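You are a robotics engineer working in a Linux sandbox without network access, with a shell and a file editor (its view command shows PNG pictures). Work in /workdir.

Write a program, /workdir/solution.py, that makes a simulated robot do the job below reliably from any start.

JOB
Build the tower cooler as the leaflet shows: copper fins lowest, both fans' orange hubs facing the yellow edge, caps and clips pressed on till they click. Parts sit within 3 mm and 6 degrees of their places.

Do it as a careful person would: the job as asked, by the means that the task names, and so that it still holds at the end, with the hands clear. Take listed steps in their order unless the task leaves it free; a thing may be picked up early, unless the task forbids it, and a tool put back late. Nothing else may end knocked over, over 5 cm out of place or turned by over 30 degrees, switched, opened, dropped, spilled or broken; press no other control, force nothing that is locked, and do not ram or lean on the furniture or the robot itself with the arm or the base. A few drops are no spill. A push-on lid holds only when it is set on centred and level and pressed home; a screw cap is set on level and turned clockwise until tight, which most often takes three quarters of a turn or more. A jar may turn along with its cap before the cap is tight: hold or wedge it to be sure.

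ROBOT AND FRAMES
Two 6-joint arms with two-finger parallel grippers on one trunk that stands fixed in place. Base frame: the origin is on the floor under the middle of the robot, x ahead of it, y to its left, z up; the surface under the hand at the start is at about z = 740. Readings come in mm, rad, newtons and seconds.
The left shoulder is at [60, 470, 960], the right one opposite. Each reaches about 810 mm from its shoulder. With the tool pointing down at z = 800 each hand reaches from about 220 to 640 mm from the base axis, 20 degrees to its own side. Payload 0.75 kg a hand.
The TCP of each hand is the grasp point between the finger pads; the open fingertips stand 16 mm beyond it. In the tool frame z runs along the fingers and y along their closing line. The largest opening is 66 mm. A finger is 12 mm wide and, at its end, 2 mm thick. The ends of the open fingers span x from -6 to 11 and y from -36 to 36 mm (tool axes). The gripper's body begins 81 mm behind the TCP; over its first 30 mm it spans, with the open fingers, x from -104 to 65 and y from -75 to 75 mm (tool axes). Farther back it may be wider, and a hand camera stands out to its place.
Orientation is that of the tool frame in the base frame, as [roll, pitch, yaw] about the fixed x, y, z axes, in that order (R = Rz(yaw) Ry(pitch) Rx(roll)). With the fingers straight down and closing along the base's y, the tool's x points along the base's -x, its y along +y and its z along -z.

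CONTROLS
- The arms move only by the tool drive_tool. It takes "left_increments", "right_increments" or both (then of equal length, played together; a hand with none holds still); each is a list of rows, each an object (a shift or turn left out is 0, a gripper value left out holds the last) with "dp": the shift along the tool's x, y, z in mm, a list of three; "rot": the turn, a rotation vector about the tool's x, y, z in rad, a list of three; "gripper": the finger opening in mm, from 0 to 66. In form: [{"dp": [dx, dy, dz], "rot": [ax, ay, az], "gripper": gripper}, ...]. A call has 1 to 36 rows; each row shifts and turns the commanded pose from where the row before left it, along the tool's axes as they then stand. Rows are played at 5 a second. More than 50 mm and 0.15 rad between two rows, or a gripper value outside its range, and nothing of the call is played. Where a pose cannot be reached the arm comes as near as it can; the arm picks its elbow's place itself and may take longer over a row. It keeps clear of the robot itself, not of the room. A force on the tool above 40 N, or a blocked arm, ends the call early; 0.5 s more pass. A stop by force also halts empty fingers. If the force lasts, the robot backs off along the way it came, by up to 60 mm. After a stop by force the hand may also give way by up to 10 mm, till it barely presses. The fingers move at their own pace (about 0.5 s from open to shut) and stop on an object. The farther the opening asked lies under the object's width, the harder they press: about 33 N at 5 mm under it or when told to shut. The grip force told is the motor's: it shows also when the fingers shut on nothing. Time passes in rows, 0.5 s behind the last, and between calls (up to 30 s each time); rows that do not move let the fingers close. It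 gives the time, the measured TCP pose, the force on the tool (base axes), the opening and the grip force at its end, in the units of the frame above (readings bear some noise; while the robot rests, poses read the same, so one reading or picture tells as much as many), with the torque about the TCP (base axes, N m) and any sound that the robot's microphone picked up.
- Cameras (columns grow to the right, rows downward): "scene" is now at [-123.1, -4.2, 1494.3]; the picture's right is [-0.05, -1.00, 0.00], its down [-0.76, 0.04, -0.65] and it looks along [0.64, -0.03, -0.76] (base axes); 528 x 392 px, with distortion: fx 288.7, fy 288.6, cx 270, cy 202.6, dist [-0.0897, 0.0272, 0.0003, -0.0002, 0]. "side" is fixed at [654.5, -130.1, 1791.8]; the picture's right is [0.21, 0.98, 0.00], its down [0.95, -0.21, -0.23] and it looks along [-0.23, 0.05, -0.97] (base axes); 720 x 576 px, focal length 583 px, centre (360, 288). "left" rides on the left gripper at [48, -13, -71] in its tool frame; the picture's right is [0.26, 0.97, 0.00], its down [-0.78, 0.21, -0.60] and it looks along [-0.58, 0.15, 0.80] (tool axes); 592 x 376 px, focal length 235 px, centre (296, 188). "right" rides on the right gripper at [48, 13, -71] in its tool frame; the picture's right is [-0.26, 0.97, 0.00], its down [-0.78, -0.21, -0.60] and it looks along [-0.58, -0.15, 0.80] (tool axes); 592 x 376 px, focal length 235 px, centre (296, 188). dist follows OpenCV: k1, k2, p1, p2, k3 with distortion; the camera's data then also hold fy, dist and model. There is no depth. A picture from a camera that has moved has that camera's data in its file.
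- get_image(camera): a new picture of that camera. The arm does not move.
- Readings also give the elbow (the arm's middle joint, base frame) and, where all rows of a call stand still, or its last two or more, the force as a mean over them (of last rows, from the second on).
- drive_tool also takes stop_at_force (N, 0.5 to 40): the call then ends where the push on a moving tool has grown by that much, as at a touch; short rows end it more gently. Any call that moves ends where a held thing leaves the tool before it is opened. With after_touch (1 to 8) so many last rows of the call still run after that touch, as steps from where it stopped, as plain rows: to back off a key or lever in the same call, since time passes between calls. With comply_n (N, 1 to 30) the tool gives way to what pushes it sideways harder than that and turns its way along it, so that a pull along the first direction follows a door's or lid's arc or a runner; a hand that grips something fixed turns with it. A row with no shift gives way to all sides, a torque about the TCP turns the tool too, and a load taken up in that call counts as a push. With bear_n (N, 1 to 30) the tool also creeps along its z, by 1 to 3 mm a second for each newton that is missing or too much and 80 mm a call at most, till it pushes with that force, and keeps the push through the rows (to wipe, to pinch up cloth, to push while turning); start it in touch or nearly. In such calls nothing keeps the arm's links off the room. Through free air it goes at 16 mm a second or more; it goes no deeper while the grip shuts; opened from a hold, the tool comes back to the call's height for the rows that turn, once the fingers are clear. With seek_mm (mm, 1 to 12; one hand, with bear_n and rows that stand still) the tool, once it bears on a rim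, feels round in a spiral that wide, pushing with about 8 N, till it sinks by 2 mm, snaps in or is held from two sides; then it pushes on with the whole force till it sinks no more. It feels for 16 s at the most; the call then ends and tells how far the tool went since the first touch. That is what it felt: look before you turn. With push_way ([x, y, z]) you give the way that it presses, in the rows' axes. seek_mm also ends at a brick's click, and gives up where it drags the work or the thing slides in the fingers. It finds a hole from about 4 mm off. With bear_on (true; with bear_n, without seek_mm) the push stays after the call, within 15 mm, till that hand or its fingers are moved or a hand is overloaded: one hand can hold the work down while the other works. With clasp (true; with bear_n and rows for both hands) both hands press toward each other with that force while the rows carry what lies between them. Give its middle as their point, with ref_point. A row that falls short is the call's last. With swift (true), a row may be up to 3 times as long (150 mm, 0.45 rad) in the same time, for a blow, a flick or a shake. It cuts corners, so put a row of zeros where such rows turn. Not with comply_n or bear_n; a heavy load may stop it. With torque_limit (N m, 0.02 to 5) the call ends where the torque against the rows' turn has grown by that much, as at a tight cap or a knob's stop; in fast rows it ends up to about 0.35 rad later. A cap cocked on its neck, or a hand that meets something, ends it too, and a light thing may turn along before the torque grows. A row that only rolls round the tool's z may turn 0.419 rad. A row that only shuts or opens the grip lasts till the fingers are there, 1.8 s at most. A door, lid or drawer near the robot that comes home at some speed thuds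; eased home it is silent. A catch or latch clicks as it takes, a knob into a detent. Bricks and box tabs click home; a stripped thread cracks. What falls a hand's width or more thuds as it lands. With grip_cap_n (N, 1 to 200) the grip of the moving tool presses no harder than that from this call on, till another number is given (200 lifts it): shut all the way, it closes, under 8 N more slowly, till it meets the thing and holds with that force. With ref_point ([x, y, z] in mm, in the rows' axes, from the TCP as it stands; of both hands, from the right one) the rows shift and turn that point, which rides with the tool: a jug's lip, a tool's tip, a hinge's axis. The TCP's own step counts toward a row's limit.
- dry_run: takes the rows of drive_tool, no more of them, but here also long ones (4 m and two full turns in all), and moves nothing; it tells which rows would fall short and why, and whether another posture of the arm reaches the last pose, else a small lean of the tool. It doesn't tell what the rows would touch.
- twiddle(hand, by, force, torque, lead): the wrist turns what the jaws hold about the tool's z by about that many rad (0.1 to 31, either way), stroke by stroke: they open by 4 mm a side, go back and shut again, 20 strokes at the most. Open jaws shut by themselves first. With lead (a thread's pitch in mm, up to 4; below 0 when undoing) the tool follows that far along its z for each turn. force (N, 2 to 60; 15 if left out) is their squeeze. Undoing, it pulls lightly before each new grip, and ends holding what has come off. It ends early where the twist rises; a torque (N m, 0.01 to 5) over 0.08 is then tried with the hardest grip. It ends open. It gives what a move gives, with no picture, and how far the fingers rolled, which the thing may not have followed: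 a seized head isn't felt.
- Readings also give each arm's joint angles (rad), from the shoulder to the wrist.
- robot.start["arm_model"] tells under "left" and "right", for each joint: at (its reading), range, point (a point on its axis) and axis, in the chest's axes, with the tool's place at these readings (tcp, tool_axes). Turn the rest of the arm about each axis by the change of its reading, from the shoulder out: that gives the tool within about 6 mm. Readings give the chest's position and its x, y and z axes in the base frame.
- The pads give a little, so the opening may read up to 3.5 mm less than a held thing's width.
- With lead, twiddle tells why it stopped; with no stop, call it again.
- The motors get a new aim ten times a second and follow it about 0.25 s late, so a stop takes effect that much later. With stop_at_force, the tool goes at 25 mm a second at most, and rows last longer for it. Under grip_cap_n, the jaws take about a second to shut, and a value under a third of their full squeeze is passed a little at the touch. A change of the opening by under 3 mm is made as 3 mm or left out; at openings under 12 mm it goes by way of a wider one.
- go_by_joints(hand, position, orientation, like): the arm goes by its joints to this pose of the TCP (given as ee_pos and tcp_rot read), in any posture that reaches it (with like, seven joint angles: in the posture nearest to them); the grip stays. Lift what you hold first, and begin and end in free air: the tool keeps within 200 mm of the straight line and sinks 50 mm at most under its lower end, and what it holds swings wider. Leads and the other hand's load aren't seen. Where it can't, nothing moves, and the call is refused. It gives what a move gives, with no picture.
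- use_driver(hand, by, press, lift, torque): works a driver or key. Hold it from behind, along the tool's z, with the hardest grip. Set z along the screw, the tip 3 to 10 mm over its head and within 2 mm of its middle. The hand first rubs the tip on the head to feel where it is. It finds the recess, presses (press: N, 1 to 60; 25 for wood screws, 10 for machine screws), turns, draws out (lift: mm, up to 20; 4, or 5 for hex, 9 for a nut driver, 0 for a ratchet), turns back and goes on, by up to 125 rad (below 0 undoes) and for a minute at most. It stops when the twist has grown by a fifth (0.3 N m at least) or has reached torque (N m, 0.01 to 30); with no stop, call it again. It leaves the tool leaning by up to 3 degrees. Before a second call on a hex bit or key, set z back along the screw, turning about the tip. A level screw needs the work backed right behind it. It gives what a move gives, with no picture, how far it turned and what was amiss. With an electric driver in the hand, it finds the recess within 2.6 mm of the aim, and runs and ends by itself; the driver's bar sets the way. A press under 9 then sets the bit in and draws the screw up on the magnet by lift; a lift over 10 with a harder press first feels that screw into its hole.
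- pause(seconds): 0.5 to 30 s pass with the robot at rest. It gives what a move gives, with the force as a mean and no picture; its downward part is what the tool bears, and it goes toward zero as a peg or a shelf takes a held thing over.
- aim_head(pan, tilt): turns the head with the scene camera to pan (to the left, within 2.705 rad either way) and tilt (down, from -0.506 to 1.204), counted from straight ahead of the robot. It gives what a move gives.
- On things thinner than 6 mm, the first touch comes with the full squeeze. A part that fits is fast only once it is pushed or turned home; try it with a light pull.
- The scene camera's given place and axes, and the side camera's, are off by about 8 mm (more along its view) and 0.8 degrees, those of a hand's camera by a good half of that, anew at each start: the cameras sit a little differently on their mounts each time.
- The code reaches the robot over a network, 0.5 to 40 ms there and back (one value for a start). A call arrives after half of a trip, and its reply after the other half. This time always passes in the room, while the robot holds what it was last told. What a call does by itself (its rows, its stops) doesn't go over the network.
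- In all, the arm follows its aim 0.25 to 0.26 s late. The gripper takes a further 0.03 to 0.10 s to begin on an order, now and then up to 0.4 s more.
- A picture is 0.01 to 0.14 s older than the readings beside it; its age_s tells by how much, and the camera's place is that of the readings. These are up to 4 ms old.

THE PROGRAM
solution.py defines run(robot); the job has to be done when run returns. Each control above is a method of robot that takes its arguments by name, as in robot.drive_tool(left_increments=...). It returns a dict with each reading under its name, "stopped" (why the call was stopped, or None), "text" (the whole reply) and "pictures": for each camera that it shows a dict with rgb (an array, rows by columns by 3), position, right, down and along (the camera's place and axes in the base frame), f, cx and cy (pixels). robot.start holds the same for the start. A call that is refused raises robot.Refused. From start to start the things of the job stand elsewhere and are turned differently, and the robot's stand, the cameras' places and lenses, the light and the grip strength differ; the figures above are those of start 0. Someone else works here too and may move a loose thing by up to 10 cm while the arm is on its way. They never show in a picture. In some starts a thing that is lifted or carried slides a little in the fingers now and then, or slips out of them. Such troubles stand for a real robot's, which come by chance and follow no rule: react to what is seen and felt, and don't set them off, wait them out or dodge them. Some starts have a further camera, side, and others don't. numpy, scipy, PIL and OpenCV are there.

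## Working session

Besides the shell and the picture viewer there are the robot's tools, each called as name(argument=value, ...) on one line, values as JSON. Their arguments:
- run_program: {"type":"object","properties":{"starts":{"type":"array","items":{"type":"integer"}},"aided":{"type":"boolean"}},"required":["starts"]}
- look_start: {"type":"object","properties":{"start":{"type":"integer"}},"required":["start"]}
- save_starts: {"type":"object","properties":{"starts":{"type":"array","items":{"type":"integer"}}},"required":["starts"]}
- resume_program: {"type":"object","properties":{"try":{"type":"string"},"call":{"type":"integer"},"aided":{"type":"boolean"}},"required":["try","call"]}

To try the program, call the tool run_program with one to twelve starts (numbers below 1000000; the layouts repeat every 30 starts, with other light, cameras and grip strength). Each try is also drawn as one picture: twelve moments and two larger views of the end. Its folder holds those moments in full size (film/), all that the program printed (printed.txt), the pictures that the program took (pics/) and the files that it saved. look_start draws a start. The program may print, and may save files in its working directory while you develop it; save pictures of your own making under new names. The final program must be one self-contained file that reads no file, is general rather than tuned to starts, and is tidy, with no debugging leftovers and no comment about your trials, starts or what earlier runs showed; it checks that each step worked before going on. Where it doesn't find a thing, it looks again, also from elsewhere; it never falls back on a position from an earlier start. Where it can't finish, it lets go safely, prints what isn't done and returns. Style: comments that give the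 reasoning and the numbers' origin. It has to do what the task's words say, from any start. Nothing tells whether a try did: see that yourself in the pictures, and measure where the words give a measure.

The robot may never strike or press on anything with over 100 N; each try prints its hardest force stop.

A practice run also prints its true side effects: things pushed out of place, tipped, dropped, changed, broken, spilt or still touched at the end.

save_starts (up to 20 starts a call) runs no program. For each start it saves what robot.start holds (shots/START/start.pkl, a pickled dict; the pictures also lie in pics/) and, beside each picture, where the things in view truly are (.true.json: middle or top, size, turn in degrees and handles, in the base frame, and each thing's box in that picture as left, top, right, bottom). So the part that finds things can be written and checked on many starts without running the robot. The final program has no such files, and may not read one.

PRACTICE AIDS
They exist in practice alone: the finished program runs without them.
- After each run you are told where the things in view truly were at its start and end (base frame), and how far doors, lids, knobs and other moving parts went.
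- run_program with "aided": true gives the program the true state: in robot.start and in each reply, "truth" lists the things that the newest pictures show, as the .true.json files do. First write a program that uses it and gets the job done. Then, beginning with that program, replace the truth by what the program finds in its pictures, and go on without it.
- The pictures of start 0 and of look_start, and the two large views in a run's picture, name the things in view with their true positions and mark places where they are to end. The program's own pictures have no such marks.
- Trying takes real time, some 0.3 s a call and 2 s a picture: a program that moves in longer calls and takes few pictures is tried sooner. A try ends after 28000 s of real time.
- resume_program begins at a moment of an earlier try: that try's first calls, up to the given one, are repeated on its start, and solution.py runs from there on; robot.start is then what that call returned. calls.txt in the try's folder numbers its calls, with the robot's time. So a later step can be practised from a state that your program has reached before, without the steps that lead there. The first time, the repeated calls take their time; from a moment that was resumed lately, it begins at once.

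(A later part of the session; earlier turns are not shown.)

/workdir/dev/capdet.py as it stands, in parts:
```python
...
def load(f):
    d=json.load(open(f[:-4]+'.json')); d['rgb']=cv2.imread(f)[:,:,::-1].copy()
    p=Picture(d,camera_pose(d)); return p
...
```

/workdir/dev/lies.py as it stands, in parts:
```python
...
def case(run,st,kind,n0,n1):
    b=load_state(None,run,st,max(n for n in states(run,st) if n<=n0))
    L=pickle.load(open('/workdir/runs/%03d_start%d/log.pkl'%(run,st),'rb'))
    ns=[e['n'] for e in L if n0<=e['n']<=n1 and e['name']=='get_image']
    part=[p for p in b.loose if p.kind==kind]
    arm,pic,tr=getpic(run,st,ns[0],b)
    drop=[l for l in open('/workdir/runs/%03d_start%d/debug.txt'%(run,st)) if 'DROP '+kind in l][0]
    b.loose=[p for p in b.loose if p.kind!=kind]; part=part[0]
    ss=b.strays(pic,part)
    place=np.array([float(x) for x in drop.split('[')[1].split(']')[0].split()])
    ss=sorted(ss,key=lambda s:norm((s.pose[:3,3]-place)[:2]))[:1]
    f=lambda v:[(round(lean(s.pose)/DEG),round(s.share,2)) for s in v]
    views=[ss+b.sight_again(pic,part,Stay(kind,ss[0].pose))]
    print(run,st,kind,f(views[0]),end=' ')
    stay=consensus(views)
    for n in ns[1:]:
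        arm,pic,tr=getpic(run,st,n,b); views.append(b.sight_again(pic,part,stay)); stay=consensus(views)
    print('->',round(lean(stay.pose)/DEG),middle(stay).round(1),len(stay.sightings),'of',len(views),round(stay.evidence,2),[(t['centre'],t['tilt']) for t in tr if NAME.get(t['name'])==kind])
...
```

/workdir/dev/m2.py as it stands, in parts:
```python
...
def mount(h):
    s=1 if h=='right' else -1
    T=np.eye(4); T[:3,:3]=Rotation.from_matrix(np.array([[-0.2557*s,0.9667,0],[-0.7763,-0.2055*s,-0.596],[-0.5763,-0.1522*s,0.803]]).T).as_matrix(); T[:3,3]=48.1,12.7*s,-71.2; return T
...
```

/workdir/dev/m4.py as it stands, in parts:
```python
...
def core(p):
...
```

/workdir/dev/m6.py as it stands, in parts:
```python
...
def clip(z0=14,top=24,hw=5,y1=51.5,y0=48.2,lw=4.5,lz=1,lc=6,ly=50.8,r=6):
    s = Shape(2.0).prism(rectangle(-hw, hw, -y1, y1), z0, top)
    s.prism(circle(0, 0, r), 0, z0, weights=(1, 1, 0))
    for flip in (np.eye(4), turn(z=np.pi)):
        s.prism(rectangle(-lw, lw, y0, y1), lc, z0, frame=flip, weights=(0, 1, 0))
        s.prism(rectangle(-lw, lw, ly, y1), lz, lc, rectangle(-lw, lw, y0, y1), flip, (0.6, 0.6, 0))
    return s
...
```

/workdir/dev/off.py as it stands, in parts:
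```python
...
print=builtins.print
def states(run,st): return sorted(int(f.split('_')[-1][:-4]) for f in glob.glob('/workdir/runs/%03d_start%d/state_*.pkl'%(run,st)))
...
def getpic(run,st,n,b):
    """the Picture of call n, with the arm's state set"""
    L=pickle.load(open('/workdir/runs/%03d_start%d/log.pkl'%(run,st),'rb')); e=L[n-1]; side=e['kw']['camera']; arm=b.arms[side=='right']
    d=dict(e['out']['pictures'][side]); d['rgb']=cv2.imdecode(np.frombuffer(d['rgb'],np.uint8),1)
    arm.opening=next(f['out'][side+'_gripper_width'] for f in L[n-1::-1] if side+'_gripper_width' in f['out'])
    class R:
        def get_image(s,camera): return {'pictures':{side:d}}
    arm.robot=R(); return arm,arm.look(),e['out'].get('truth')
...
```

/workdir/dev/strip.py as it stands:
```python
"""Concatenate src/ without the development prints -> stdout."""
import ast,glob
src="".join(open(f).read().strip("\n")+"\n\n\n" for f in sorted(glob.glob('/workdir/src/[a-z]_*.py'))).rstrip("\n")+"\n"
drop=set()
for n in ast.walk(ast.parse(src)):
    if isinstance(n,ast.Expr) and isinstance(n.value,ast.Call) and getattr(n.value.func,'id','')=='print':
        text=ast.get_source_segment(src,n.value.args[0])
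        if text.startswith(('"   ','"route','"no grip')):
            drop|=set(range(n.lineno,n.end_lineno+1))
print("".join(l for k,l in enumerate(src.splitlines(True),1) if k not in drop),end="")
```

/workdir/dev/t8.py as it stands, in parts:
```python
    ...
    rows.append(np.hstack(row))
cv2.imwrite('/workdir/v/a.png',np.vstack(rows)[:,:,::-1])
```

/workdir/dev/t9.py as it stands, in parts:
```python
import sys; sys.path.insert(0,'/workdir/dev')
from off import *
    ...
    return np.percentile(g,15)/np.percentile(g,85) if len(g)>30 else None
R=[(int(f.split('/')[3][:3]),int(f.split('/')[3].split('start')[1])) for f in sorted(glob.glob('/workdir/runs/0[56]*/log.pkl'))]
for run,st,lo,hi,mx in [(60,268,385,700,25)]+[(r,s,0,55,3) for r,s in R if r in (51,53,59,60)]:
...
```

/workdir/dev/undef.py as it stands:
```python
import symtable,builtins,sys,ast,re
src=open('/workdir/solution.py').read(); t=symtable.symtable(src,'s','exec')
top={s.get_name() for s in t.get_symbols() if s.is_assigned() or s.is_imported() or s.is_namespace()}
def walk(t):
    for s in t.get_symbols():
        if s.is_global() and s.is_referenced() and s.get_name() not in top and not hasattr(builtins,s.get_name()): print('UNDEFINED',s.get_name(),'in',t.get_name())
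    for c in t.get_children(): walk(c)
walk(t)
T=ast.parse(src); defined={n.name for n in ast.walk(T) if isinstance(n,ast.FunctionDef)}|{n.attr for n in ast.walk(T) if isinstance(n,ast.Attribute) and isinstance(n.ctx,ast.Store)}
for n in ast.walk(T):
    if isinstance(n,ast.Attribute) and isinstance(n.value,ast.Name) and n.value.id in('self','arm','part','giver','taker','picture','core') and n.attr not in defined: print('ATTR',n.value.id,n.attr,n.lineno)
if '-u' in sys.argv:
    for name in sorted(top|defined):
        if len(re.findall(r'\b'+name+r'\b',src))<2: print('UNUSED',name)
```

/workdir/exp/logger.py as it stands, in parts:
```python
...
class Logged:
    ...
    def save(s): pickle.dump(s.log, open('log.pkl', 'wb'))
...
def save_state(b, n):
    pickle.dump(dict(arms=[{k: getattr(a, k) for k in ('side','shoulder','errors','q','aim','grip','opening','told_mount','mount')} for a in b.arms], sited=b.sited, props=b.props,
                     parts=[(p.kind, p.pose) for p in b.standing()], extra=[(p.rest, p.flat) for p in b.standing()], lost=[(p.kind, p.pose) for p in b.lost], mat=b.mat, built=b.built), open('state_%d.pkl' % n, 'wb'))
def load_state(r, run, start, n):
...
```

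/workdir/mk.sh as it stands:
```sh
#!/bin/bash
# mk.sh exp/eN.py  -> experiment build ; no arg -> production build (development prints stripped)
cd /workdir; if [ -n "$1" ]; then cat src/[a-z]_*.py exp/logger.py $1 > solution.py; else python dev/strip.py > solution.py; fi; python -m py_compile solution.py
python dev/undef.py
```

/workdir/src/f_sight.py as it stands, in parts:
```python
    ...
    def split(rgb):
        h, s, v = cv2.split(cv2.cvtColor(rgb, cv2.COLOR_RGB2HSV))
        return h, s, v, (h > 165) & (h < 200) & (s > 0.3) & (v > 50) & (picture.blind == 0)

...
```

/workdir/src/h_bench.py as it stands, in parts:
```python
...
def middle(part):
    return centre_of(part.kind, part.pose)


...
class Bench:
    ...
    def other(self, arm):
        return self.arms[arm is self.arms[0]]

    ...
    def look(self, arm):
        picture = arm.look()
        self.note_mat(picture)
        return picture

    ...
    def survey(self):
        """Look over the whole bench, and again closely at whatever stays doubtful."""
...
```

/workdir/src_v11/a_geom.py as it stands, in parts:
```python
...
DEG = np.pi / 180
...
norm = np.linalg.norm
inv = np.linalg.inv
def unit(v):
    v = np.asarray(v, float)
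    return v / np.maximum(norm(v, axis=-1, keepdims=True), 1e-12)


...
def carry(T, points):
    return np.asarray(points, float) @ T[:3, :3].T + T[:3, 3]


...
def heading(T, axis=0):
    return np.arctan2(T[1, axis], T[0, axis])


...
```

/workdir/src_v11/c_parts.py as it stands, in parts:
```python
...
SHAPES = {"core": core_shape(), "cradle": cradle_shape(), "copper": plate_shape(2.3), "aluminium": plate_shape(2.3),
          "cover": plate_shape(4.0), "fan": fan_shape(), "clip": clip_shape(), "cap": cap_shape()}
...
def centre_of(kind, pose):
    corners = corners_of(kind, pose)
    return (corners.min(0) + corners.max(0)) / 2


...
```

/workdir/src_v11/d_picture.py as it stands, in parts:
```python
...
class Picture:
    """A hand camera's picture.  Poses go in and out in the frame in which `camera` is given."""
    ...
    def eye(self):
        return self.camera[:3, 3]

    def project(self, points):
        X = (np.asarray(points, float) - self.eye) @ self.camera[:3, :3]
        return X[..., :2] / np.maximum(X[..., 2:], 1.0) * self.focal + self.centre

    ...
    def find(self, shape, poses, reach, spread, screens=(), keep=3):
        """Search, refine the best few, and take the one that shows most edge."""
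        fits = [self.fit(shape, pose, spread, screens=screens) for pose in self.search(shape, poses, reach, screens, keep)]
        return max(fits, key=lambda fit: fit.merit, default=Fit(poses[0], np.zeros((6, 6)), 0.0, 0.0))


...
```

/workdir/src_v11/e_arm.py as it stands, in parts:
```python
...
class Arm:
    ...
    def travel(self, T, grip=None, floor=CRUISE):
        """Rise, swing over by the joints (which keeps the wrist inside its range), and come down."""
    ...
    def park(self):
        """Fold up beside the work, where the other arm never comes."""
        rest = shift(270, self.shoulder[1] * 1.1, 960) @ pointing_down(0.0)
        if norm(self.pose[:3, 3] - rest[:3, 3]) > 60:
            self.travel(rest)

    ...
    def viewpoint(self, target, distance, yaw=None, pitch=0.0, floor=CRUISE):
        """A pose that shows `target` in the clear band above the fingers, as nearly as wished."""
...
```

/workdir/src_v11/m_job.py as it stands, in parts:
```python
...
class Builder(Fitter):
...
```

View /workdir/v/mat.png

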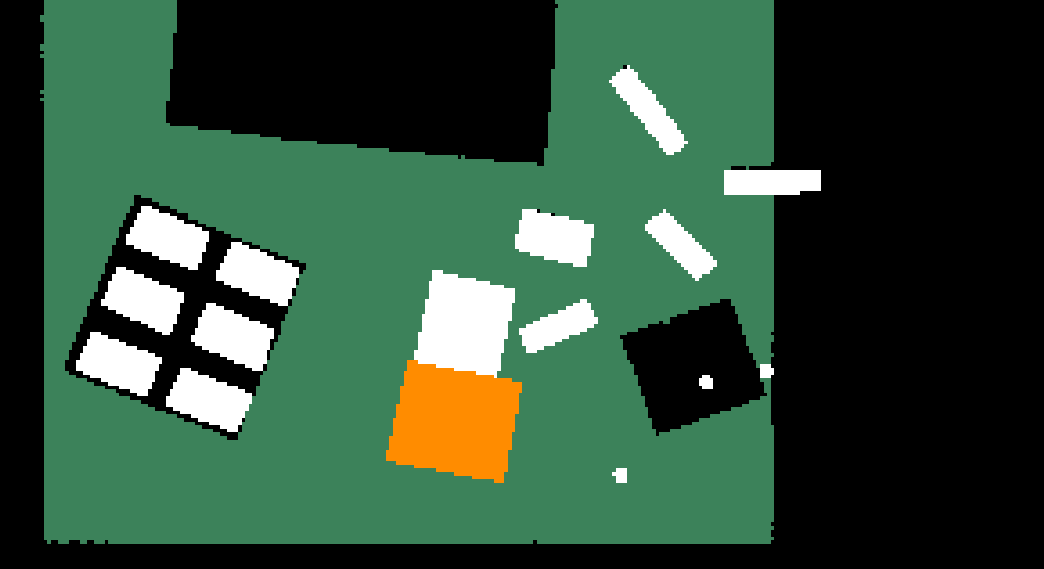

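resume_program(try="060_start268", call=367, aided=true)

```text
start 268: the program ran to its end; ended at 894 s after 132 calls; force stops 0; side effects: none; picture: runs/061_start268/film.png
truly, at the start (base frame, mm): cooler core middle [504.0, 59.0, 796.0], turned 71.0 degrees; fan cradle middle [324.0, -60.0, 751.0], turned 131.0 degrees; copper fin pack middle [428.0, 259.0, 759.0], turned -112.0 degrees; copper fin pack middle [537.0, 332.0, 759.0], turned -112.0 degrees; aluminium fin pack middle [398.0, 388.0, 759.0], turned -112.0 degrees; aluminium fin pack middle [497.0, 232.0, 759.0], turned -112.0 degrees; aluminium fin pack middle [358.0, 287.0, 759.0], turned -112.0 degrees; aluminium fin pack middle [468.0, 360.0, 759.0], turned -112.0 degrees; top cover middle [539.0, -97.0, 744.0], turned -104.0 degrees; cooler fan middle [531.0, -236.0, 780.0], turned 44.0 degrees; cooler fan middle [439.0, -99.0, 780.0], turned 114.0 degrees; pipe cap middle [392.0, -330.0, 746.0], turned -159.0 degrees; pipe cap middle [378.0, -264.0, 754.0], turned 44.0 degrees; pipe cap middle [546.0, -97.0, 754.0], turned 17.0 degrees; pipe cap middle [275.0, -170.0, 746.0], turned -145.0 degrees; fan clip middle [679.0, -201.0, 746.0], turned 128.0 degrees
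truly, at the end (base frame, mm): cooler core middle [334.0, 15.0, 796.0], turned 78.0 degrees; fan cradle middle [334.0, 15.0, 779.0], turned -101.0 degrees; copper fin pack middle [335.0, 15.0, 788.0], turned -102.0 degrees; copper fin pack middle [537.0, 332.0, 759.0], turned -112.0 degrees; aluminium fin pack middle [398.0, 388.0, 759.0], turned -112.0 degrees; aluminium fin pack middle [497.0, 232.0, 759.0], turned -113.0 degrees; aluminium fin pack middle [358.0, 287.0, 759.0], turned -112.0 degrees; aluminium fin pack middle [468.0, 360.0, 759.0], turned -112.0 degrees; top cover middle [539.0, -97.0, 744.0], turned -104.0 degrees; cooler fan middle [531.0, -236.0, 780.0], turned 44.0 degrees; cooler fan middle [439.0, -99.0, 780.0], turned 114.0 degrees; pipe cap middle [392.0, -330.0, 746.0], turned -159.0 degrees; pipe cap middle [378.0, -264.0, 754.0], turned 44.0 degrees; pipe cap middle [546.0, -97.0, 754.0], turned 17.0 degrees; pipe cap middle [275.0, -170.0, 746.0], turned -145.0 degrees; fan clip middle [679.0, -201.0, 746.0], turned 128.0 degrees
436 Once more, as the cradle sits oddly in the fingers.
499 built 2 cpu 85
```

```bash
cd /workdir && cut -c1-220 runs/061_start268/debug.txt | head -70
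```

```text
 369   STEP 0 cradle
 377    examine cradle [402.41  -8.87 772.78] 164 [[(0.84, True), (0.86, False), (0.86, False)], [(0.77, False), (0.78, False)], []] 0.0
 382    examine cradle [403.04  31.38 804.51] 92 [[(0.73, True), (0.75, False)], [], []] 0.0
 389    examine cradle [381.01 -15.25 786.59] 77 [[(0.76, True)], [(0.76, False)], []] 0.0
 393    examine cradle [411.92  -3.98 761.32] 168 [[(0.84, True), (0.84, False), (0.76, False)], [(0.94, True), (0.82, False)], [(0.88, True), (0.74, False)]] 0.0
 393    push along cradle [38.39 11.07 -1.95 -0.    0.   -0.  ]
 406    examine cradle [458.8   35.43 756.65] 173 [[(0.93, True), (0.93, False), (0.93, False)], [(0.9, True)], [(0.96, True), (0.74, False)]] 0.0
 406    roll up left [488.51  68.04 751.65] 137.66573945139524 [-0.21 -0.12 -0.97] 63
 408    measure cradle 0.94 70 [-0.15 -0.68  0.13  0.38 -0.14 -0.03] [0.94 0.61]
 414    rolled 64.0 [1.6, -3.2, 14.4] 12.8
 415    rolled 64.0 [2.4, -3.9, 10.2] 12.9 [ -1.89   2.61 -10.9 ]
 416    rolled 60.2 [-3.3, 3.3, 9.3] 4.8 [ -4.25   5.99 -12.93]
 417    tipped [ -5.58   2.02 -16.34]
 426    examine cradle [530.26 131.08 755.51] 4 [[(0.9, True), (0.86, False), (0.79, False)], [(0.89, True), (0.83, False)], [(0.89, True), (0.9, False)]] 0.0
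 428    measure cradle 0.89 304 [ 0.08 -0.27 -0.65  0.44 -0.06  0.02] [0.66 0.78]
 430    measure cradle 0.81 283 [-0.34  0.27 -0.62 -0.    0.22  0.02] [0.56 0.72]
 434    pick cradle left pitch 8 skew 12 miss [-0.19  0.69  0.37] width 44.4 44.1 21.6
 436    load cradle 0.32 251 [-0.56 -0.28  0.2  -0.17  0.74 -0.98]
 436 Once more, as the cradle sits oddly in the fingers.
 439    load cradle 0.32 251 [-0.55 -0.22  0.24  0.09  0.9  -0.81]
 439    LOAD cradle 0.43 249 [-1.49  0.13 -0.11 -0.6   0.95 -3.47]
 441    put miss [-0.28 -1.12 -0.62]
 445    measure cradle 0.82 286 [-0.08 -0.75 -0.37 -0.01  0.13 -1.67] [0.56 0.72]
 447    measure cradle 0.87 294 [-0.85 -0.11 -0.12 -0.06 -0.06 -0.03] [0.81 0.83]
 449    measure cradle 0.83 280 [ 0.56  0.16  0.04  0.07 -0.04  0.06] [0.59 0.72]
 453    pick cradle left pitch 0 skew 0 miss [-0.67 -0.91  0.41] width 43.0 44.1 22.0
 455    load cradle 0.77 254 [-0.73 -0.12  0.41 -0.21 -0.01  0.  ]
 457    load cradle 0.77 254 [ 0.06 -0.   -0.04  0.02 -0.1  -0.01]
 457    measure core 0.89 161 [ 0.77  0.29  1.79 -0.02 -0.16  0.53] [0.33 0.36 0.42]
 464    hover h 2 miss [ 0.81 -0.27  2.86]
 465    sinks to 75.0: 75.9 [-0.82  0.21  0.11  0.14 -0.01] False
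 466    sinks to -3.0: -1.6 [-0.96  0.22 -0.19 -0.09  0.04] False
 469    measure core 0.87 436 [-0.15  0.17 -1.68 -0.01 -0.01 -0.62] [0.17 0.14 0.42]
 469    over_seat cradle 0.89 190 0 [-0.51 -0.15 -0.47  0.35  1.21  0.63]
 469    near [-0.51 -0.15 -0.47  0.35  1.21  0.63]
 469   STEP 1 copper
 471    measure copper 0.95 209 [ 0.13  0.12  0.53 -0.02 -0.02  0.02] [1. 1.]
 473    measure copper 0.93 208 [-0.22  0.21 -0.12 -0.02 -0.06 -0.05] [1. 1.]
 477    pick copper left pitch 0 skew 0 miss [-0.39  0.27 -0.39] width 43.0 44.1 21.6
 479    load copper 0.89 189 [-0.74 -0.08  0.3  -0.18  0.05  0.18]
 481    load copper 0.87 189 [ 0.03 -0.01 -0.13  0.11  0.16 -0.02]
 481    measure core 0.87 430 [ 0.29  0.02 -0.21  0.06  0.04  0.14] [0.   0.14 0.33]
 488    hover h 2 miss [0.11 0.28 2.27]
 489    sinks to 59.0: 60.1 [ 0.03 -0.25 -0.06 -0.23  0.09] False
 490    sinks to -3.0: 0.5 [-0.62  0.46 -0.1  -0.08  0.04] False
 493    measure core 0.84 486 [-0.14 -0.18  0.19 -0.13 -0.08 -0.08] [1.   0.14 0.75]
 493    over_seat copper 0.95 96 0 [ 0.21 -0.38  0.77  0.01  0.21 -0.04]
 493    near [ 0.21 -0.38  0.77  0.01  0.21 -0.04]
 499 built 2 cpu 85
```

```bash
cd /workdir && cat > dev/fanviews.py <<'E'
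"""collect close views of fans on the tower -> /tmp/fanviews.pkl"""
import sys; sys.path.insert(0,'/workdir/dev')
from off import *
real=pickle.load; out=[]
R=[(int(f.split('/')[3][:3]),int(f.split('/')[3].split('start')[1])) for f in sorted(glob.glob('/workdir/runs/0[56]*/log.pkl'))]
for run,st in [(r,s) for r,s in R if r in (51,53,59,60)]:
    pickle.load=real
    S=states(run,st)
    if len(S)<16: continue
    b=load_state(None,run,st,S[-1])
    if len(b.built)<14: continue
    L=real(open('/workdir/runs/%03d_start%d/log.pkl'%(run,st),'rb')); pickle.load=lambda f: L if 'log.pkl' in f.name else real(f)
    ns=[int(l.split()[0]) for l in open('/workdir/runs/%03d_start%d/debug.txt'%(run,st)) if 'over_seat fan' in l]
    for n in ns:
        arm,pic,tr=getpic(run,st,n,b)
        pose=min((b.core.pose@s for k,s in b.built if k=='fan'),key=lambda T:norm(T[:3,3]-pic.eye))
        f=pic.find(SHAPES['fan'],[pose],4,(3,3,2,.02,.02,.03),[(SHAPES['core'],b.core.pose)])
        t=min((x for x in tr if x['name']=='cooler fan'),key=lambda x:norm(np.array(x['centre'])-centre_of('fan',f.pose)),default=None)
        if t is None or norm(np.array(t['centre'])-centre_of('fan',f.pose))>10: continue
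        out.append(dict(run=run,st=st,n=n,data=dict(rgb=pic.rgb,f=pic.focal,cx=pic.centre[0]+.5,cy=pic.centre[1]+.5),camera=pic.camera,blind=pic.blind,pose=f.pose,tilt=t['tilt'],share=f.share))
pickle.dump(out,open('/tmp/fanviews.pkl','wb')); print(len(out),[(o['run'],o['st'],o['tilt']) for o in out if o['tilt']>10])
E
python dev/fanviews.py 2>&1 | tail -3; cat > dev/t10.py <<'E'
import sys; sys.path.insert(0,'/workdir/dev')
from off import *
V=pickle.load(open('/tmp/fanviews.pkl','rb'))
def face(pic,pose,side,y=12.0,k=3.3):
    u=np.linspace(-44,44,int(88*k)); X,Z=np.meshgrid(u*-side,40-u)
    px=pic.project(carry(pose,np.stack([X,np.full_like(X,side*y),Z],-1).reshape(-1,3))).reshape(len(u),len(u),2).astype(np.float32)
    im=cv2.remap(pic.rgb,px,None,cv2.INTER_CUBIC)
    return (255*np.clip(im/130.,0,1)**0.7).astype(np.uint8)
T={-1:[],1:[]}
for o in V:
    pic=Picture(o['data'],o['camera']); eye=carry(inv(o['pose']),pic.eye)-(0,0,40); s=int(np.sign(eye[1])); facing=abs(eye[1])/norm(eye)
    im=face(pic,o['pose'],s,10).copy(); cv2.putText(im,'%d %.2f %d %s'%(o['st'],facing,norm(eye),eye.round()),(2,12),0,0.4,(255,255,0),1); T[s].append((facing,im))
print({s:np.round(sorted(f for f,_ in T[s]),2) for s in T})
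rows=[np.hstack([im for _,im in sorted(T[s],key=lambda t:-t[0])[k:k+4]]) for s in (-1,1) for k in (0,4)]
cv2.imwrite('/workdir/v/a.png',np.vstack(rows)[:,:,::-1])
E
python dev/t10.py
```

```text
72 [(51, 0, 90), (51, 3, 90), (51, 4, 90), (51, 6, 90), (51, 7, 90), (51, 9, 90), (53, 59, 90), (60, 237, 180)]
{-1: array([0.02, 0.17, 0.19, 0.19, 0.2 , 0.2 , 0.2 , 0.2 , 0.2 , 0.2 , 0.2 , 0.2 , 0.2 , 0.2 , 0.21, 0.21, 0.21, 0.21, 0.21, 0.21, 0.21, 0.21, 0.21, 0.21, 0.21, 0.21, 0.21, 0.22, 0.22, 0.22, 0.22, 0.23,
       0.23, 0.64, 0.74]), 1: array([0.01, 0.12, 0.12, 0.17, 0.18, 0.19, 0.19, 0.19, 0.19, 0.19, 0.2 , 0.2 , 0.2 , 0.2 , 0.2 , 0.2 , 0.2 , 0.2 , 0.2 , 0.2 , 0.21, 0.21, 0.21, 0.21, 0.21, 0.21, 0.21, 0.21, 0.21, 0.21, 0.21, 0.22,
       0.22, 0.23, 0.23, 0.24, 0.45])}
```

View /workdir/v/a.png

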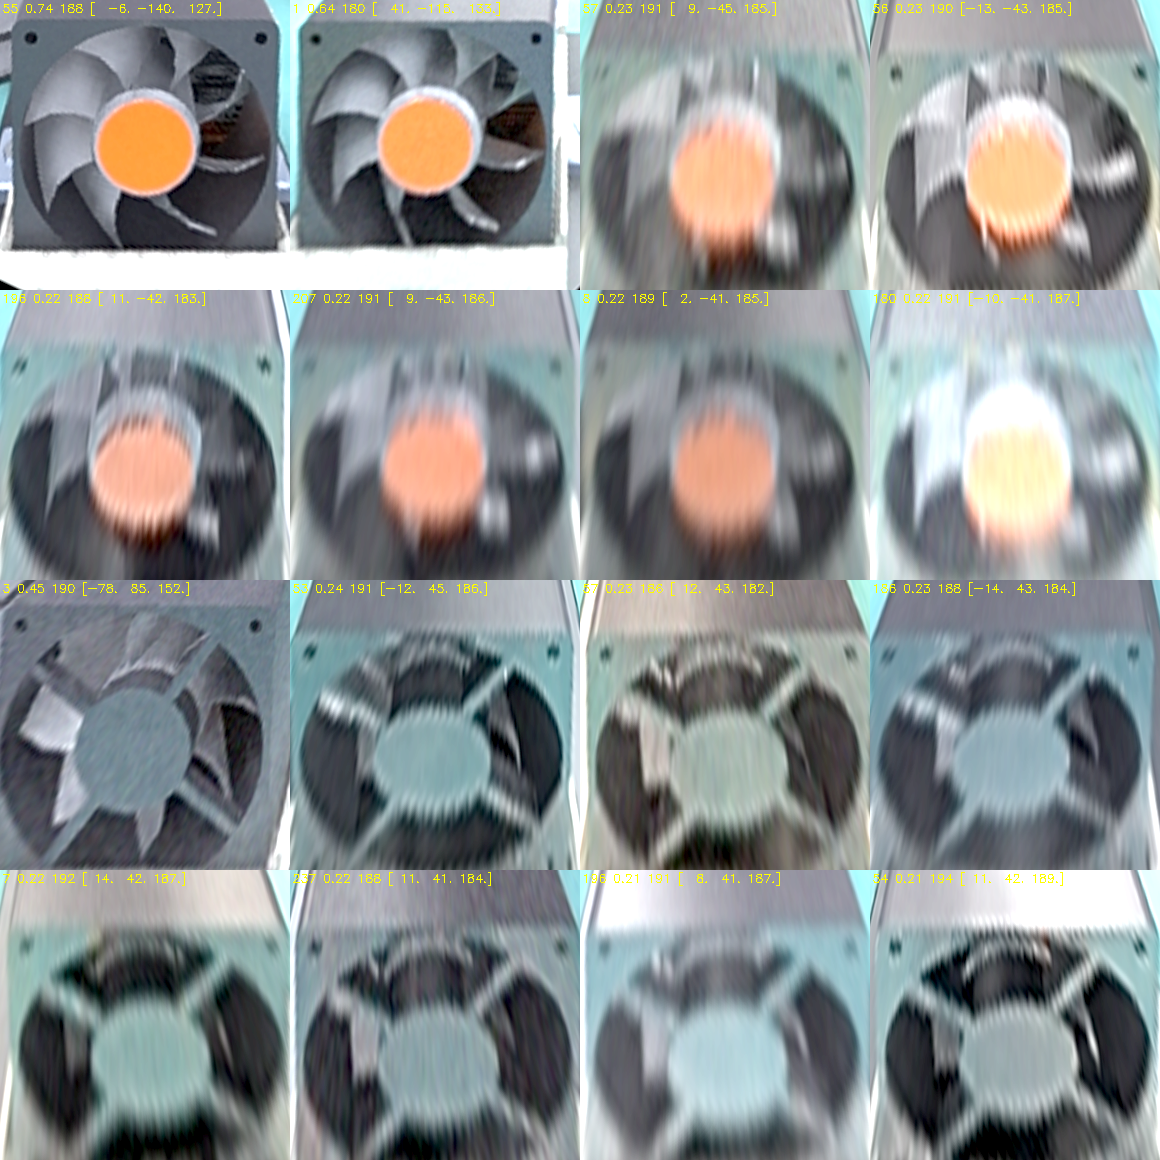

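```bash
cd /workdir && cat > exp/e93.py <<'E'
def run(robot):
    r = Logged(robot); b = Builder(r); b.survey(); save_state(b, r.n)
    for fan in [p for p in b.loose if p.kind == 'fan']:
        for arm in b.arms:
            for pitch, aside in ((35, 0), (25, 0.4), (45, -0.4)):
                T = arm.viewpoint(middle(fan), 190, heading(fan.pose, 1) + aside, pitch * DEG)
                if T is None: continue
                eye = carry(inv(fan.pose) @ T, arm.mount[:3, 3]) - (0, 0, 40)
                if -unit(eye)[1] < 0.4: continue
                try:
                    b.other(arm).park(); arm.travel(T, grip=0); arm.look(); print('  VIEW', arm.side, pitch, eye)
                except Trouble as t: print('  ', t)
    r.save()
E
./mk.sh exp/e93.py
```

```text
(no output)
```

run_program(starts=[61,62,63,64,65,66], aided=true)

```text
start 61: the program ran to its end; ended at 111 s after 73 calls; force stops 0; side effects: none; picture: runs/062_start61/film.png
truly, at the start (base frame, mm): cooler core middle [597.0, -41.0, 796.0], turned 175.0 degrees; fan cradle middle [335.0, -31.0, 751.0], turned 8.0 degrees; copper fin pack middle [442.0, 138.0, 759.0], turned -76.0 degrees; copper fin pack middle [489.0, 261.0, 759.0], turned -76.0 degrees; aluminium fin pack middle [343.0, 225.0, 759.0], turned -76.0 degrees; aluminium fin pack middle [515.0, 156.0, 759.0], turned -76.0 degrees; aluminium fin pack middle [369.0, 120.0, 759.0], turned -76.0 degrees; aluminium fin pack middle [416.0, 243.0, 759.0], turned -76.0 degrees; top cover middle [463.0, 16.0, 744.0], turned 15.0 degrees; cooler fan middle [469.0, -147.0, 780.0], turned -164.0 degrees; cooler fan middle [338.0, -442.0, 780.0], turned -17.0 degrees; pipe cap middle [590.0, -176.0, 746.0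], turned -111.0 degrees; pipe cap middle [558.0, -265.0, 746.0], turned 145.0 degrees; pipe cap middle [497.0, -221.0, 746.0], turned -50.0 degrees; pipe cap middle [660.0, -212.0, 746.0], turned 79.0 degrees; fan clip middle [313.0, -286.0, 754.0], turned 38.0 degrees
truly, at the end (base frame, mm): cooler core middle [597.0, -41.0, 796.0], turned 175.0 degrees; fan cradle middle [335.0, -31.0, 751.0], turned 8.0 degrees; copper fin pack middle [442.0, 138.0, 759.0], turned -76.0 degrees; copper fin pack middle [489.0, 261.0, 759.0], turned -76.0 degrees; aluminium fin pack middle [343.0, 225.0, 759.0], turned -76.0 degrees; aluminium fin pack middle [515.0, 156.0, 759.0], turned -76.0 degrees; aluminium fin pack middle [369.0, 120.0, 759.0], turned -76.0 degrees; aluminium fin pack middle [416.0, 243.0, 759.0], turned -76.0 degrees; top cover middle [463.0, 16.0, 744.0], turned 15.0 degrees; cooler fan middle [469.0, -147.0, 780.0], turned -164.0 degrees; cooler fan middle [338.0, -442.0, 780.0], turned -17.0 degrees; pipe cap middle [590.0, -176.0, 746.0], turned -111.0 degrees; pipe cap middle [558.0, -265.0, 746.0], turned 145.0 degrees; pipe cap middle [497.0, -221.0, 746.0], turned -50.0 degrees; pipe cap middle [660.0, -212.0, 746.0], turned 79.0 degrees; fan clip middle [313.0, -286.0, 754.0], turned 38.0 degrees

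start 62: the program ran to its end; ended at 91 s after 60 calls; force stops 0; side effects: none; picture: runs/062_start62/film.png
truly, at the start (base frame, mm): cooler core middle [501.0, 58.0, 796.0], turned 112.0 degrees; fan cradle middle [476.0, -90.0, 751.0], turned -92.0 degrees; copper fin pack middle [491.0, 247.0, 759.0], turned -83.0 degrees; copper fin pack middle [552.0, 363.0, 759.0], turned -83.0 degrees; aluminium fin pack middle [403.0, 345.0, 759.0], turned -83.0 degrees; aluminium fin pack middle [565.0, 256.0, 759.0], turned -83.0 degrees; aluminium fin pack middle [416.0, 238.0, 759.0], turned -83.0 degrees; aluminium fin pack middle [478.0, 354.0, 759.0], turned -83.0 degrees; top cover middle [671.0, -102.0, 744.0], turned 107.0 degrees; cooler fan middle [551.0, -282.0, 780.0], turned 92.0 degrees; cooler fan middle [327.0, -76.0, 780.0], turned 156.0 degrees; pipe cap middle [279.0, 77.0, 746.0], turned -112.0 degrees; pipe cap middle [335.0, -256.0, 746.0], turned 106.0 degrees; pipe cap middle [345.0, -206.0, 746.0], turned 73.0 degrees; pipe cap middle [614.0, -88.0, 746.0], turned 170.0 degrees; fan clip middle [681.0, -242.0, 746.0], turned -162.0 degrees
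truly, at the end (base frame, mm): cooler core middle [501.0, 58.0, 796.0], turned 112.0 degrees; fan cradle middle [476.0, -90.0, 751.0], turned -92.0 degrees; copper fin pack middle [491.0, 247.0, 759.0], turned -83.0 degrees; copper fin pack middle [552.0, 363.0, 759.0], turned -83.0 degrees; aluminium fin pack middle [403.0, 345.0, 759.0], turned -83.0 degrees; aluminium fin pack middle [565.0, 256.0, 759.0], turned -83.0 degrees; aluminium fin pack middle [416.0, 238.0, 759.0], turned -83.0 degrees; aluminium fin pack middle [478.0, 354.0, 759.0], turned -83.0 degrees; top cover middle [671.0, -102.0, 744.0], turned 107.0 degrees; cooler fan middle [551.0, -282.0, 780.0], turned 92.0 degrees; cooler fan middle [327.0, -76.0, 780.0], turned 156.0 degrees; pipe cap middle [279.0, 77.0, 746.0], turned -112.0 degrees; pipe cap middle [335.0, -256.0, 746.0], turned 106.0 degrees; pipe cap middle [345.0, -206.0, 746.0], turned 73.0 degrees; pipe cap middle [614.0, -88.0, 746.0], turned 170.0 degrees; fan clip middle [681.0, -242.0, 746.0], turned -162.0 degrees

start 63: the program ran to its end; ended at 99 s after 65 calls; force stops 0; side effects: none; picture: runs/062_start63/film.png
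truly, at the start (base frame, mm): cooler core middle [586.0, 35.0, 796.0], turned 95.0 degrees; fan cradle middle [440.0, -36.0, 751.0], turned 67.0 degrees; copper fin pack middle [464.0, 210.0, 759.0], turned -81.0 degrees; copper fin pack middle [522.0, 328.0, 759.0], turned -81.0 degrees; aluminium fin pack middle [374.0, 305.0, 759.0], turned -81.0 degrees; aluminium fin pack middle [538.0, 221.0, 759.0], turned -81.0 degrees; aluminium fin pack middle [390.0, 198.0, 759.0], turned -81.0 degrees; aluminium fin pack middle [448.0, 316.0, 759.0], turned -81.0 degrees; top cover middle [577.0, -125.0, 744.0], turned -114.0 degrees; cooler fan middle [347.0, -157.0, 780.0], turned -87.0 degrees; cooler fan middle [570.0, -364.0, 780.0], turned -15.0 degrees; pipe cap middle [514.0, -148.0, 746.0], turned -174.0 degrees; pipe cap middle [640.0, -230.0, 746.0], turned 138.0 degrees; pipe cap middle [564.0, -120.0, 754.0], turned 49.0 degrees; pipe cap middle [643.0, -275.0, 746.0], turned 112.0 degrees; fan clip middle [559.0, -263.0, 746.0], turned -12.0 degrees
truly, at the end (base frame, mm): cooler core middle [586.0, 35.0, 796.0], turned 95.0 degrees; fan cradle middle [440.0, -36.0, 751.0], turned 67.0 degrees; copper fin pack middle [464.0, 210.0, 759.0], turned -81.0 degrees; copper fin pack middle [522.0, 328.0, 759.0], turned -81.0 degrees; aluminium fin pack middle [374.0, 305.0, 759.0], turned -81.0 degrees; aluminium fin pack middle [538.0, 221.0, 759.0], turned -81.0 degrees; aluminium fin pack middle [390.0, 198.0, 759.0], turned -81.0 degrees; aluminium fin pack middle [448.0, 316.0, 759.0], turned -81.0 degrees; top cover middle [577.0, -125.0, 744.0], turned -114.0 degrees; cooler fan middle [347.0, -157.0, 780.0], turned -87.0 degrees; cooler fan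 middle [570.0, -364.0, 780.0], turned -15.0 degrees; pipe cap middle [514.0, -148.0, 746.0], turned -174.0 degrees; pipe cap middle [640.0, -230.0, 746.0], turned 138.0 degrees; pipe cap middle [564.0, -120.0, 754.0], turned 49.0 degrees; pipe cap middle [643.0, -275.0, 746.0], turned 112.0 degrees; fan clip middle [559.0, -263.0, 746.0], turned -12.0 degrees

start 64: the program ran to its end; ended at 124 s after 77 calls; force stops 0; side effects: none; picture: runs/062_start64/film.png
truly, at the start (base frame, mm): cooler core middle [495.0, 22.0, 796.0], turned -87.0 degrees; fan cradle middle [338.0, -137.0, 751.0], turned -112.0 degrees; copper fin pack middle [390.0, 202.0, 759.0], turned -119.0 degrees; copper fin pack middle [507.0, 261.0, 759.0], turned -119.0 degrees; aluminium fin pack middle [376.0, 333.0, 759.0], turned -119.0 degrees; aluminium fin pack middle [456.0, 166.0, 759.0], turned -119.0 degrees; aluminium fin pack middle [324.0, 238.0, 759.0], turned -119.0 degrees; aluminium fin pack middle [442.0, 297.0, 759.0], turned -119.0 degrees; top cover middle [504.0, -113.0, 744.0], turned -67.0 degrees; cooler fan middle [649.0, -337.0, 780.0], turned -100.0 degrees; cooler fan middle [593.0, -251.0, 780.0], turned -174.0 degrees; pipe cap middle [652.0, -176.0, 746.0], turned 163.0 degrees; pipe cap middle [524.0, -331.0, 746.0], turned 13.0 degrees; pipe cap middle [589.0, -162.0, 746.0], turned -89.0 degrees; pipe cap middle [379.0, -7.0, 746.0], turned -31.0 degrees; fan clip middle [467.0, -199.0, 746.0], turned -93.0 degrees
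truly, at the end (base frame, mm): cooler core middle [495.0, 22.0, 796.0], turned -87.0 degrees; fan cradle middle [338.0, -137.0, 751.0], turned -112.0 degrees; copper fin pack middle [390.0, 202.0, 759.0], turned -119.0 degrees; copper fin pack middle [507.0, 261.0, 759.0], turned -119.0 degrees; aluminium fin pack middle [376.0, 333.0, 759.0], turned -119.0 degrees; aluminium fin pack middle [456.0, 166.0, 759.0], turned -119.0 degrees; aluminium fin pack middle [324.0, 238.0, 759.0], turned -119.0 degrees; aluminium fin pack middle [442.0, 297.0, 759.0], turned -119.0 degrees; top cover middle [504.0, -113.0, 744.0], turned -67.0 degrees; cooler fan middle [649.0, -337.0, 780.0], turned -100.0 degrees; cooler fan middle [593.0, -251.0, 780.0], turned -174.0 degrees; pipe cap middle [652.0, -176.0, 746.0], turned 163.0 degrees; pipe cap middle [524.0, -331.0, 746.0], turned 13.0 degrees; pipe cap middle [589.0, -162.0, 746.0], turned -89.0 degrees; pipe cap middle [379.0, -7.0, 746.0], turned -31.0 degrees; fan clip middle [467.0, -199.0, 746.0], turned -93.0 degrees

start 65: the program ran to its end; ended at 155 s after 95 calls; force stops 0; side effects: none; picture: runs/062_start65/film.png
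truly, at the start (base frame, mm): cooler core middle [383.0, 86.0, 796.0], turned -90.0 degrees; fan cradle middle [318.0, -66.0, 751.0], turned -95.0 degrees; copper fin pack middle [508.0, 258.0, 759.0], turned -84.0 degrees; copper fin pack middle [571.0, 373.0, 759.0], turned -84.0 degrees; aluminium fin pack middle [422.0, 358.0, 759.0], turned -84.0 degrees; aluminium fin pack middle [582.0, 266.0, 759.0], turned -84.0 degrees; aluminium fin pack middle [433.0, 251.0, 759.0], turned -84.0 degrees; aluminium fin pack middle [497.0, 366.0, 759.0], turned -84.0 degrees; top cover middle [272.0, -222.0, 744.0], turned -113.0 degrees; cooler fan middle [522.0, -267.0, 780.0], turned -87.0 degrees; cooler fan middle [536.0, -180.0, 780.0], turned 165.0 degrees; pipe cap middle [603.0, -40.0, 746.0], turned -95.0 degrees; pipe cap middle [438.0, -17.0, 746.0], turned -9.0 degrees; pipe cap middle [561.0, 53.0, 746.0], turned 78.0 degrees; pipe cap middle [437.0, -49.0, 746.0], turned -7.0 degrees; fan clip middle [298.0, -185.0, 752.0], turned 68.0 degrees
truly, at the end (base frame, mm): cooler core middle [383.0, 86.0, 796.0], turned -90.0 degrees; fan cradle middle [318.0, -66.0, 751.0], turned -95.0 degrees; copper fin pack middle [508.0, 258.0, 759.0], turned -84.0 degrees; copper fin pack middle [571.0, 373.0, 759.0], turned -84.0 degrees; aluminium fin pack middle [422.0, 358.0, 759.0], turned -84.0 degrees; aluminium fin pack middle [582.0, 266.0, 759.0], turned -84.0 degrees; aluminium fin pack middle [433.0, 251.0, 759.0], turned -84.0 degrees; aluminium fin pack middle [497.0, 366.0, 759.0], turned -84.0 degrees; top cover middle [272.0, -222.0, 744.0], turned -113.0 degrees; cooler fan middle [522.0, -267.0, 780.0], turned -87.0 degrees; cooler fan middle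 [536.0, -180.0, 780.0], turned 165.0 degrees; pipe cap middle [603.0, -40.0, 746.0], turned -95.0 degrees; pipe cap middle [438.0, -17.0, 746.0], turned -9.0 degrees; pipe cap middle [561.0, 53.0, 746.0], turned 78.0 degrees; fan clip middle [298.0, -185.0, 752.0], turned 68.0 degrees; fan clip middle [632.0, -301.0, 746.0], turned -6.0 degrees

start 66: the program ran to its end; ended at 95 s after 63 calls; force stops 0; side effects: none; picture: runs/062_start66/film.png
truly, at the start (base frame, mm): cooler core middle [439.0, 14.0, 796.0], turned 80.0 degrees; fan cradle middle [419.0, -142.0, 751.0], turned -96.0 degrees; copper fin pack middle [545.0, 190.0, 759.0], turned -73.0 degrees; copper fin pack middle [585.0, 315.0, 759.0], turned -73.0 degrees; aluminium fin pack middle [441.0, 272.0, 759.0], turned -73.0 degrees; aluminium fin pack middle [616.0, 212.0, 759.0], turned -73.0 degrees; aluminium fin pack middle [473.0, 168.0, 759.0], turned -73.0 degrees; aluminium fin pack middle [513.0, 293.0, 759.0], turned -73.0 degrees; top cover middle [594.0, 49.0, 744.0], turned -30.0 degrees; cooler fan middle [554.0, -203.0, 780.0], turned -101.0 degrees; cooler fan middle [650.0, -189.0, 780.0], turned 124.0 degrees; pipe cap middle [302.0, -39.0, 746.0], turned -46.0 degrees; pipe cap middle [634.0, -103.0, 746.0], turned 31.0 degrees; pipe cap middle [341.0, 51.0, 746.0], turned -31.0 degrees; pipe cap middle [697.0, -267.0, 746.0], turned 132.0 degrees; fan clip middle [349.0, -356.0, 746.0], turned 70.0 degrees
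truly, at the end (base frame, mm): cooler core middle [433.0, -16.0, 796.0], turned 81.0 degrees; fan cradle middle [419.0, -142.0, 751.0], turned -96.0 degrees; copper fin pack middle [545.0, 190.0, 759.0], turned -73.0 degrees; copper fin pack middle [585.0, 315.0, 759.0], turned -73.0 degrees; aluminium fin pack middle [441.0, 272.0, 759.0], turned -73.0 degrees; aluminium fin pack middle [616.0, 212.0, 759.0], turned -73.0 degrees; aluminium fin pack middle [473.0, 168.0, 759.0], turned -73.0 degrees; aluminium fin pack middle [513.0, 293.0, 759.0], turned -73.0 degrees; top cover middle [594.0, 49.0, 744.0], turned -30.0 degrees; cooler fan middle [554.0, -203.0, 780.0], turned -101.0 degrees; cooler fan middle [650.0, -189.0, 780.0], turned 124.0 degrees; pipe cap middle [302.0, -39.0, 746.0], turned -46.0 degrees; pipe cap middle [634.0, -103.0, 746.0], turned 31.0 degrees; pipe cap middle [341.0, 51.0, 746.0], turned -31.0 degrees; pipe cap middle [697.0, -267.0, 746.0], turned 132.0 degrees; fan clip middle [349.0, -356.0, 746.0], turned 70.0 degrees
```

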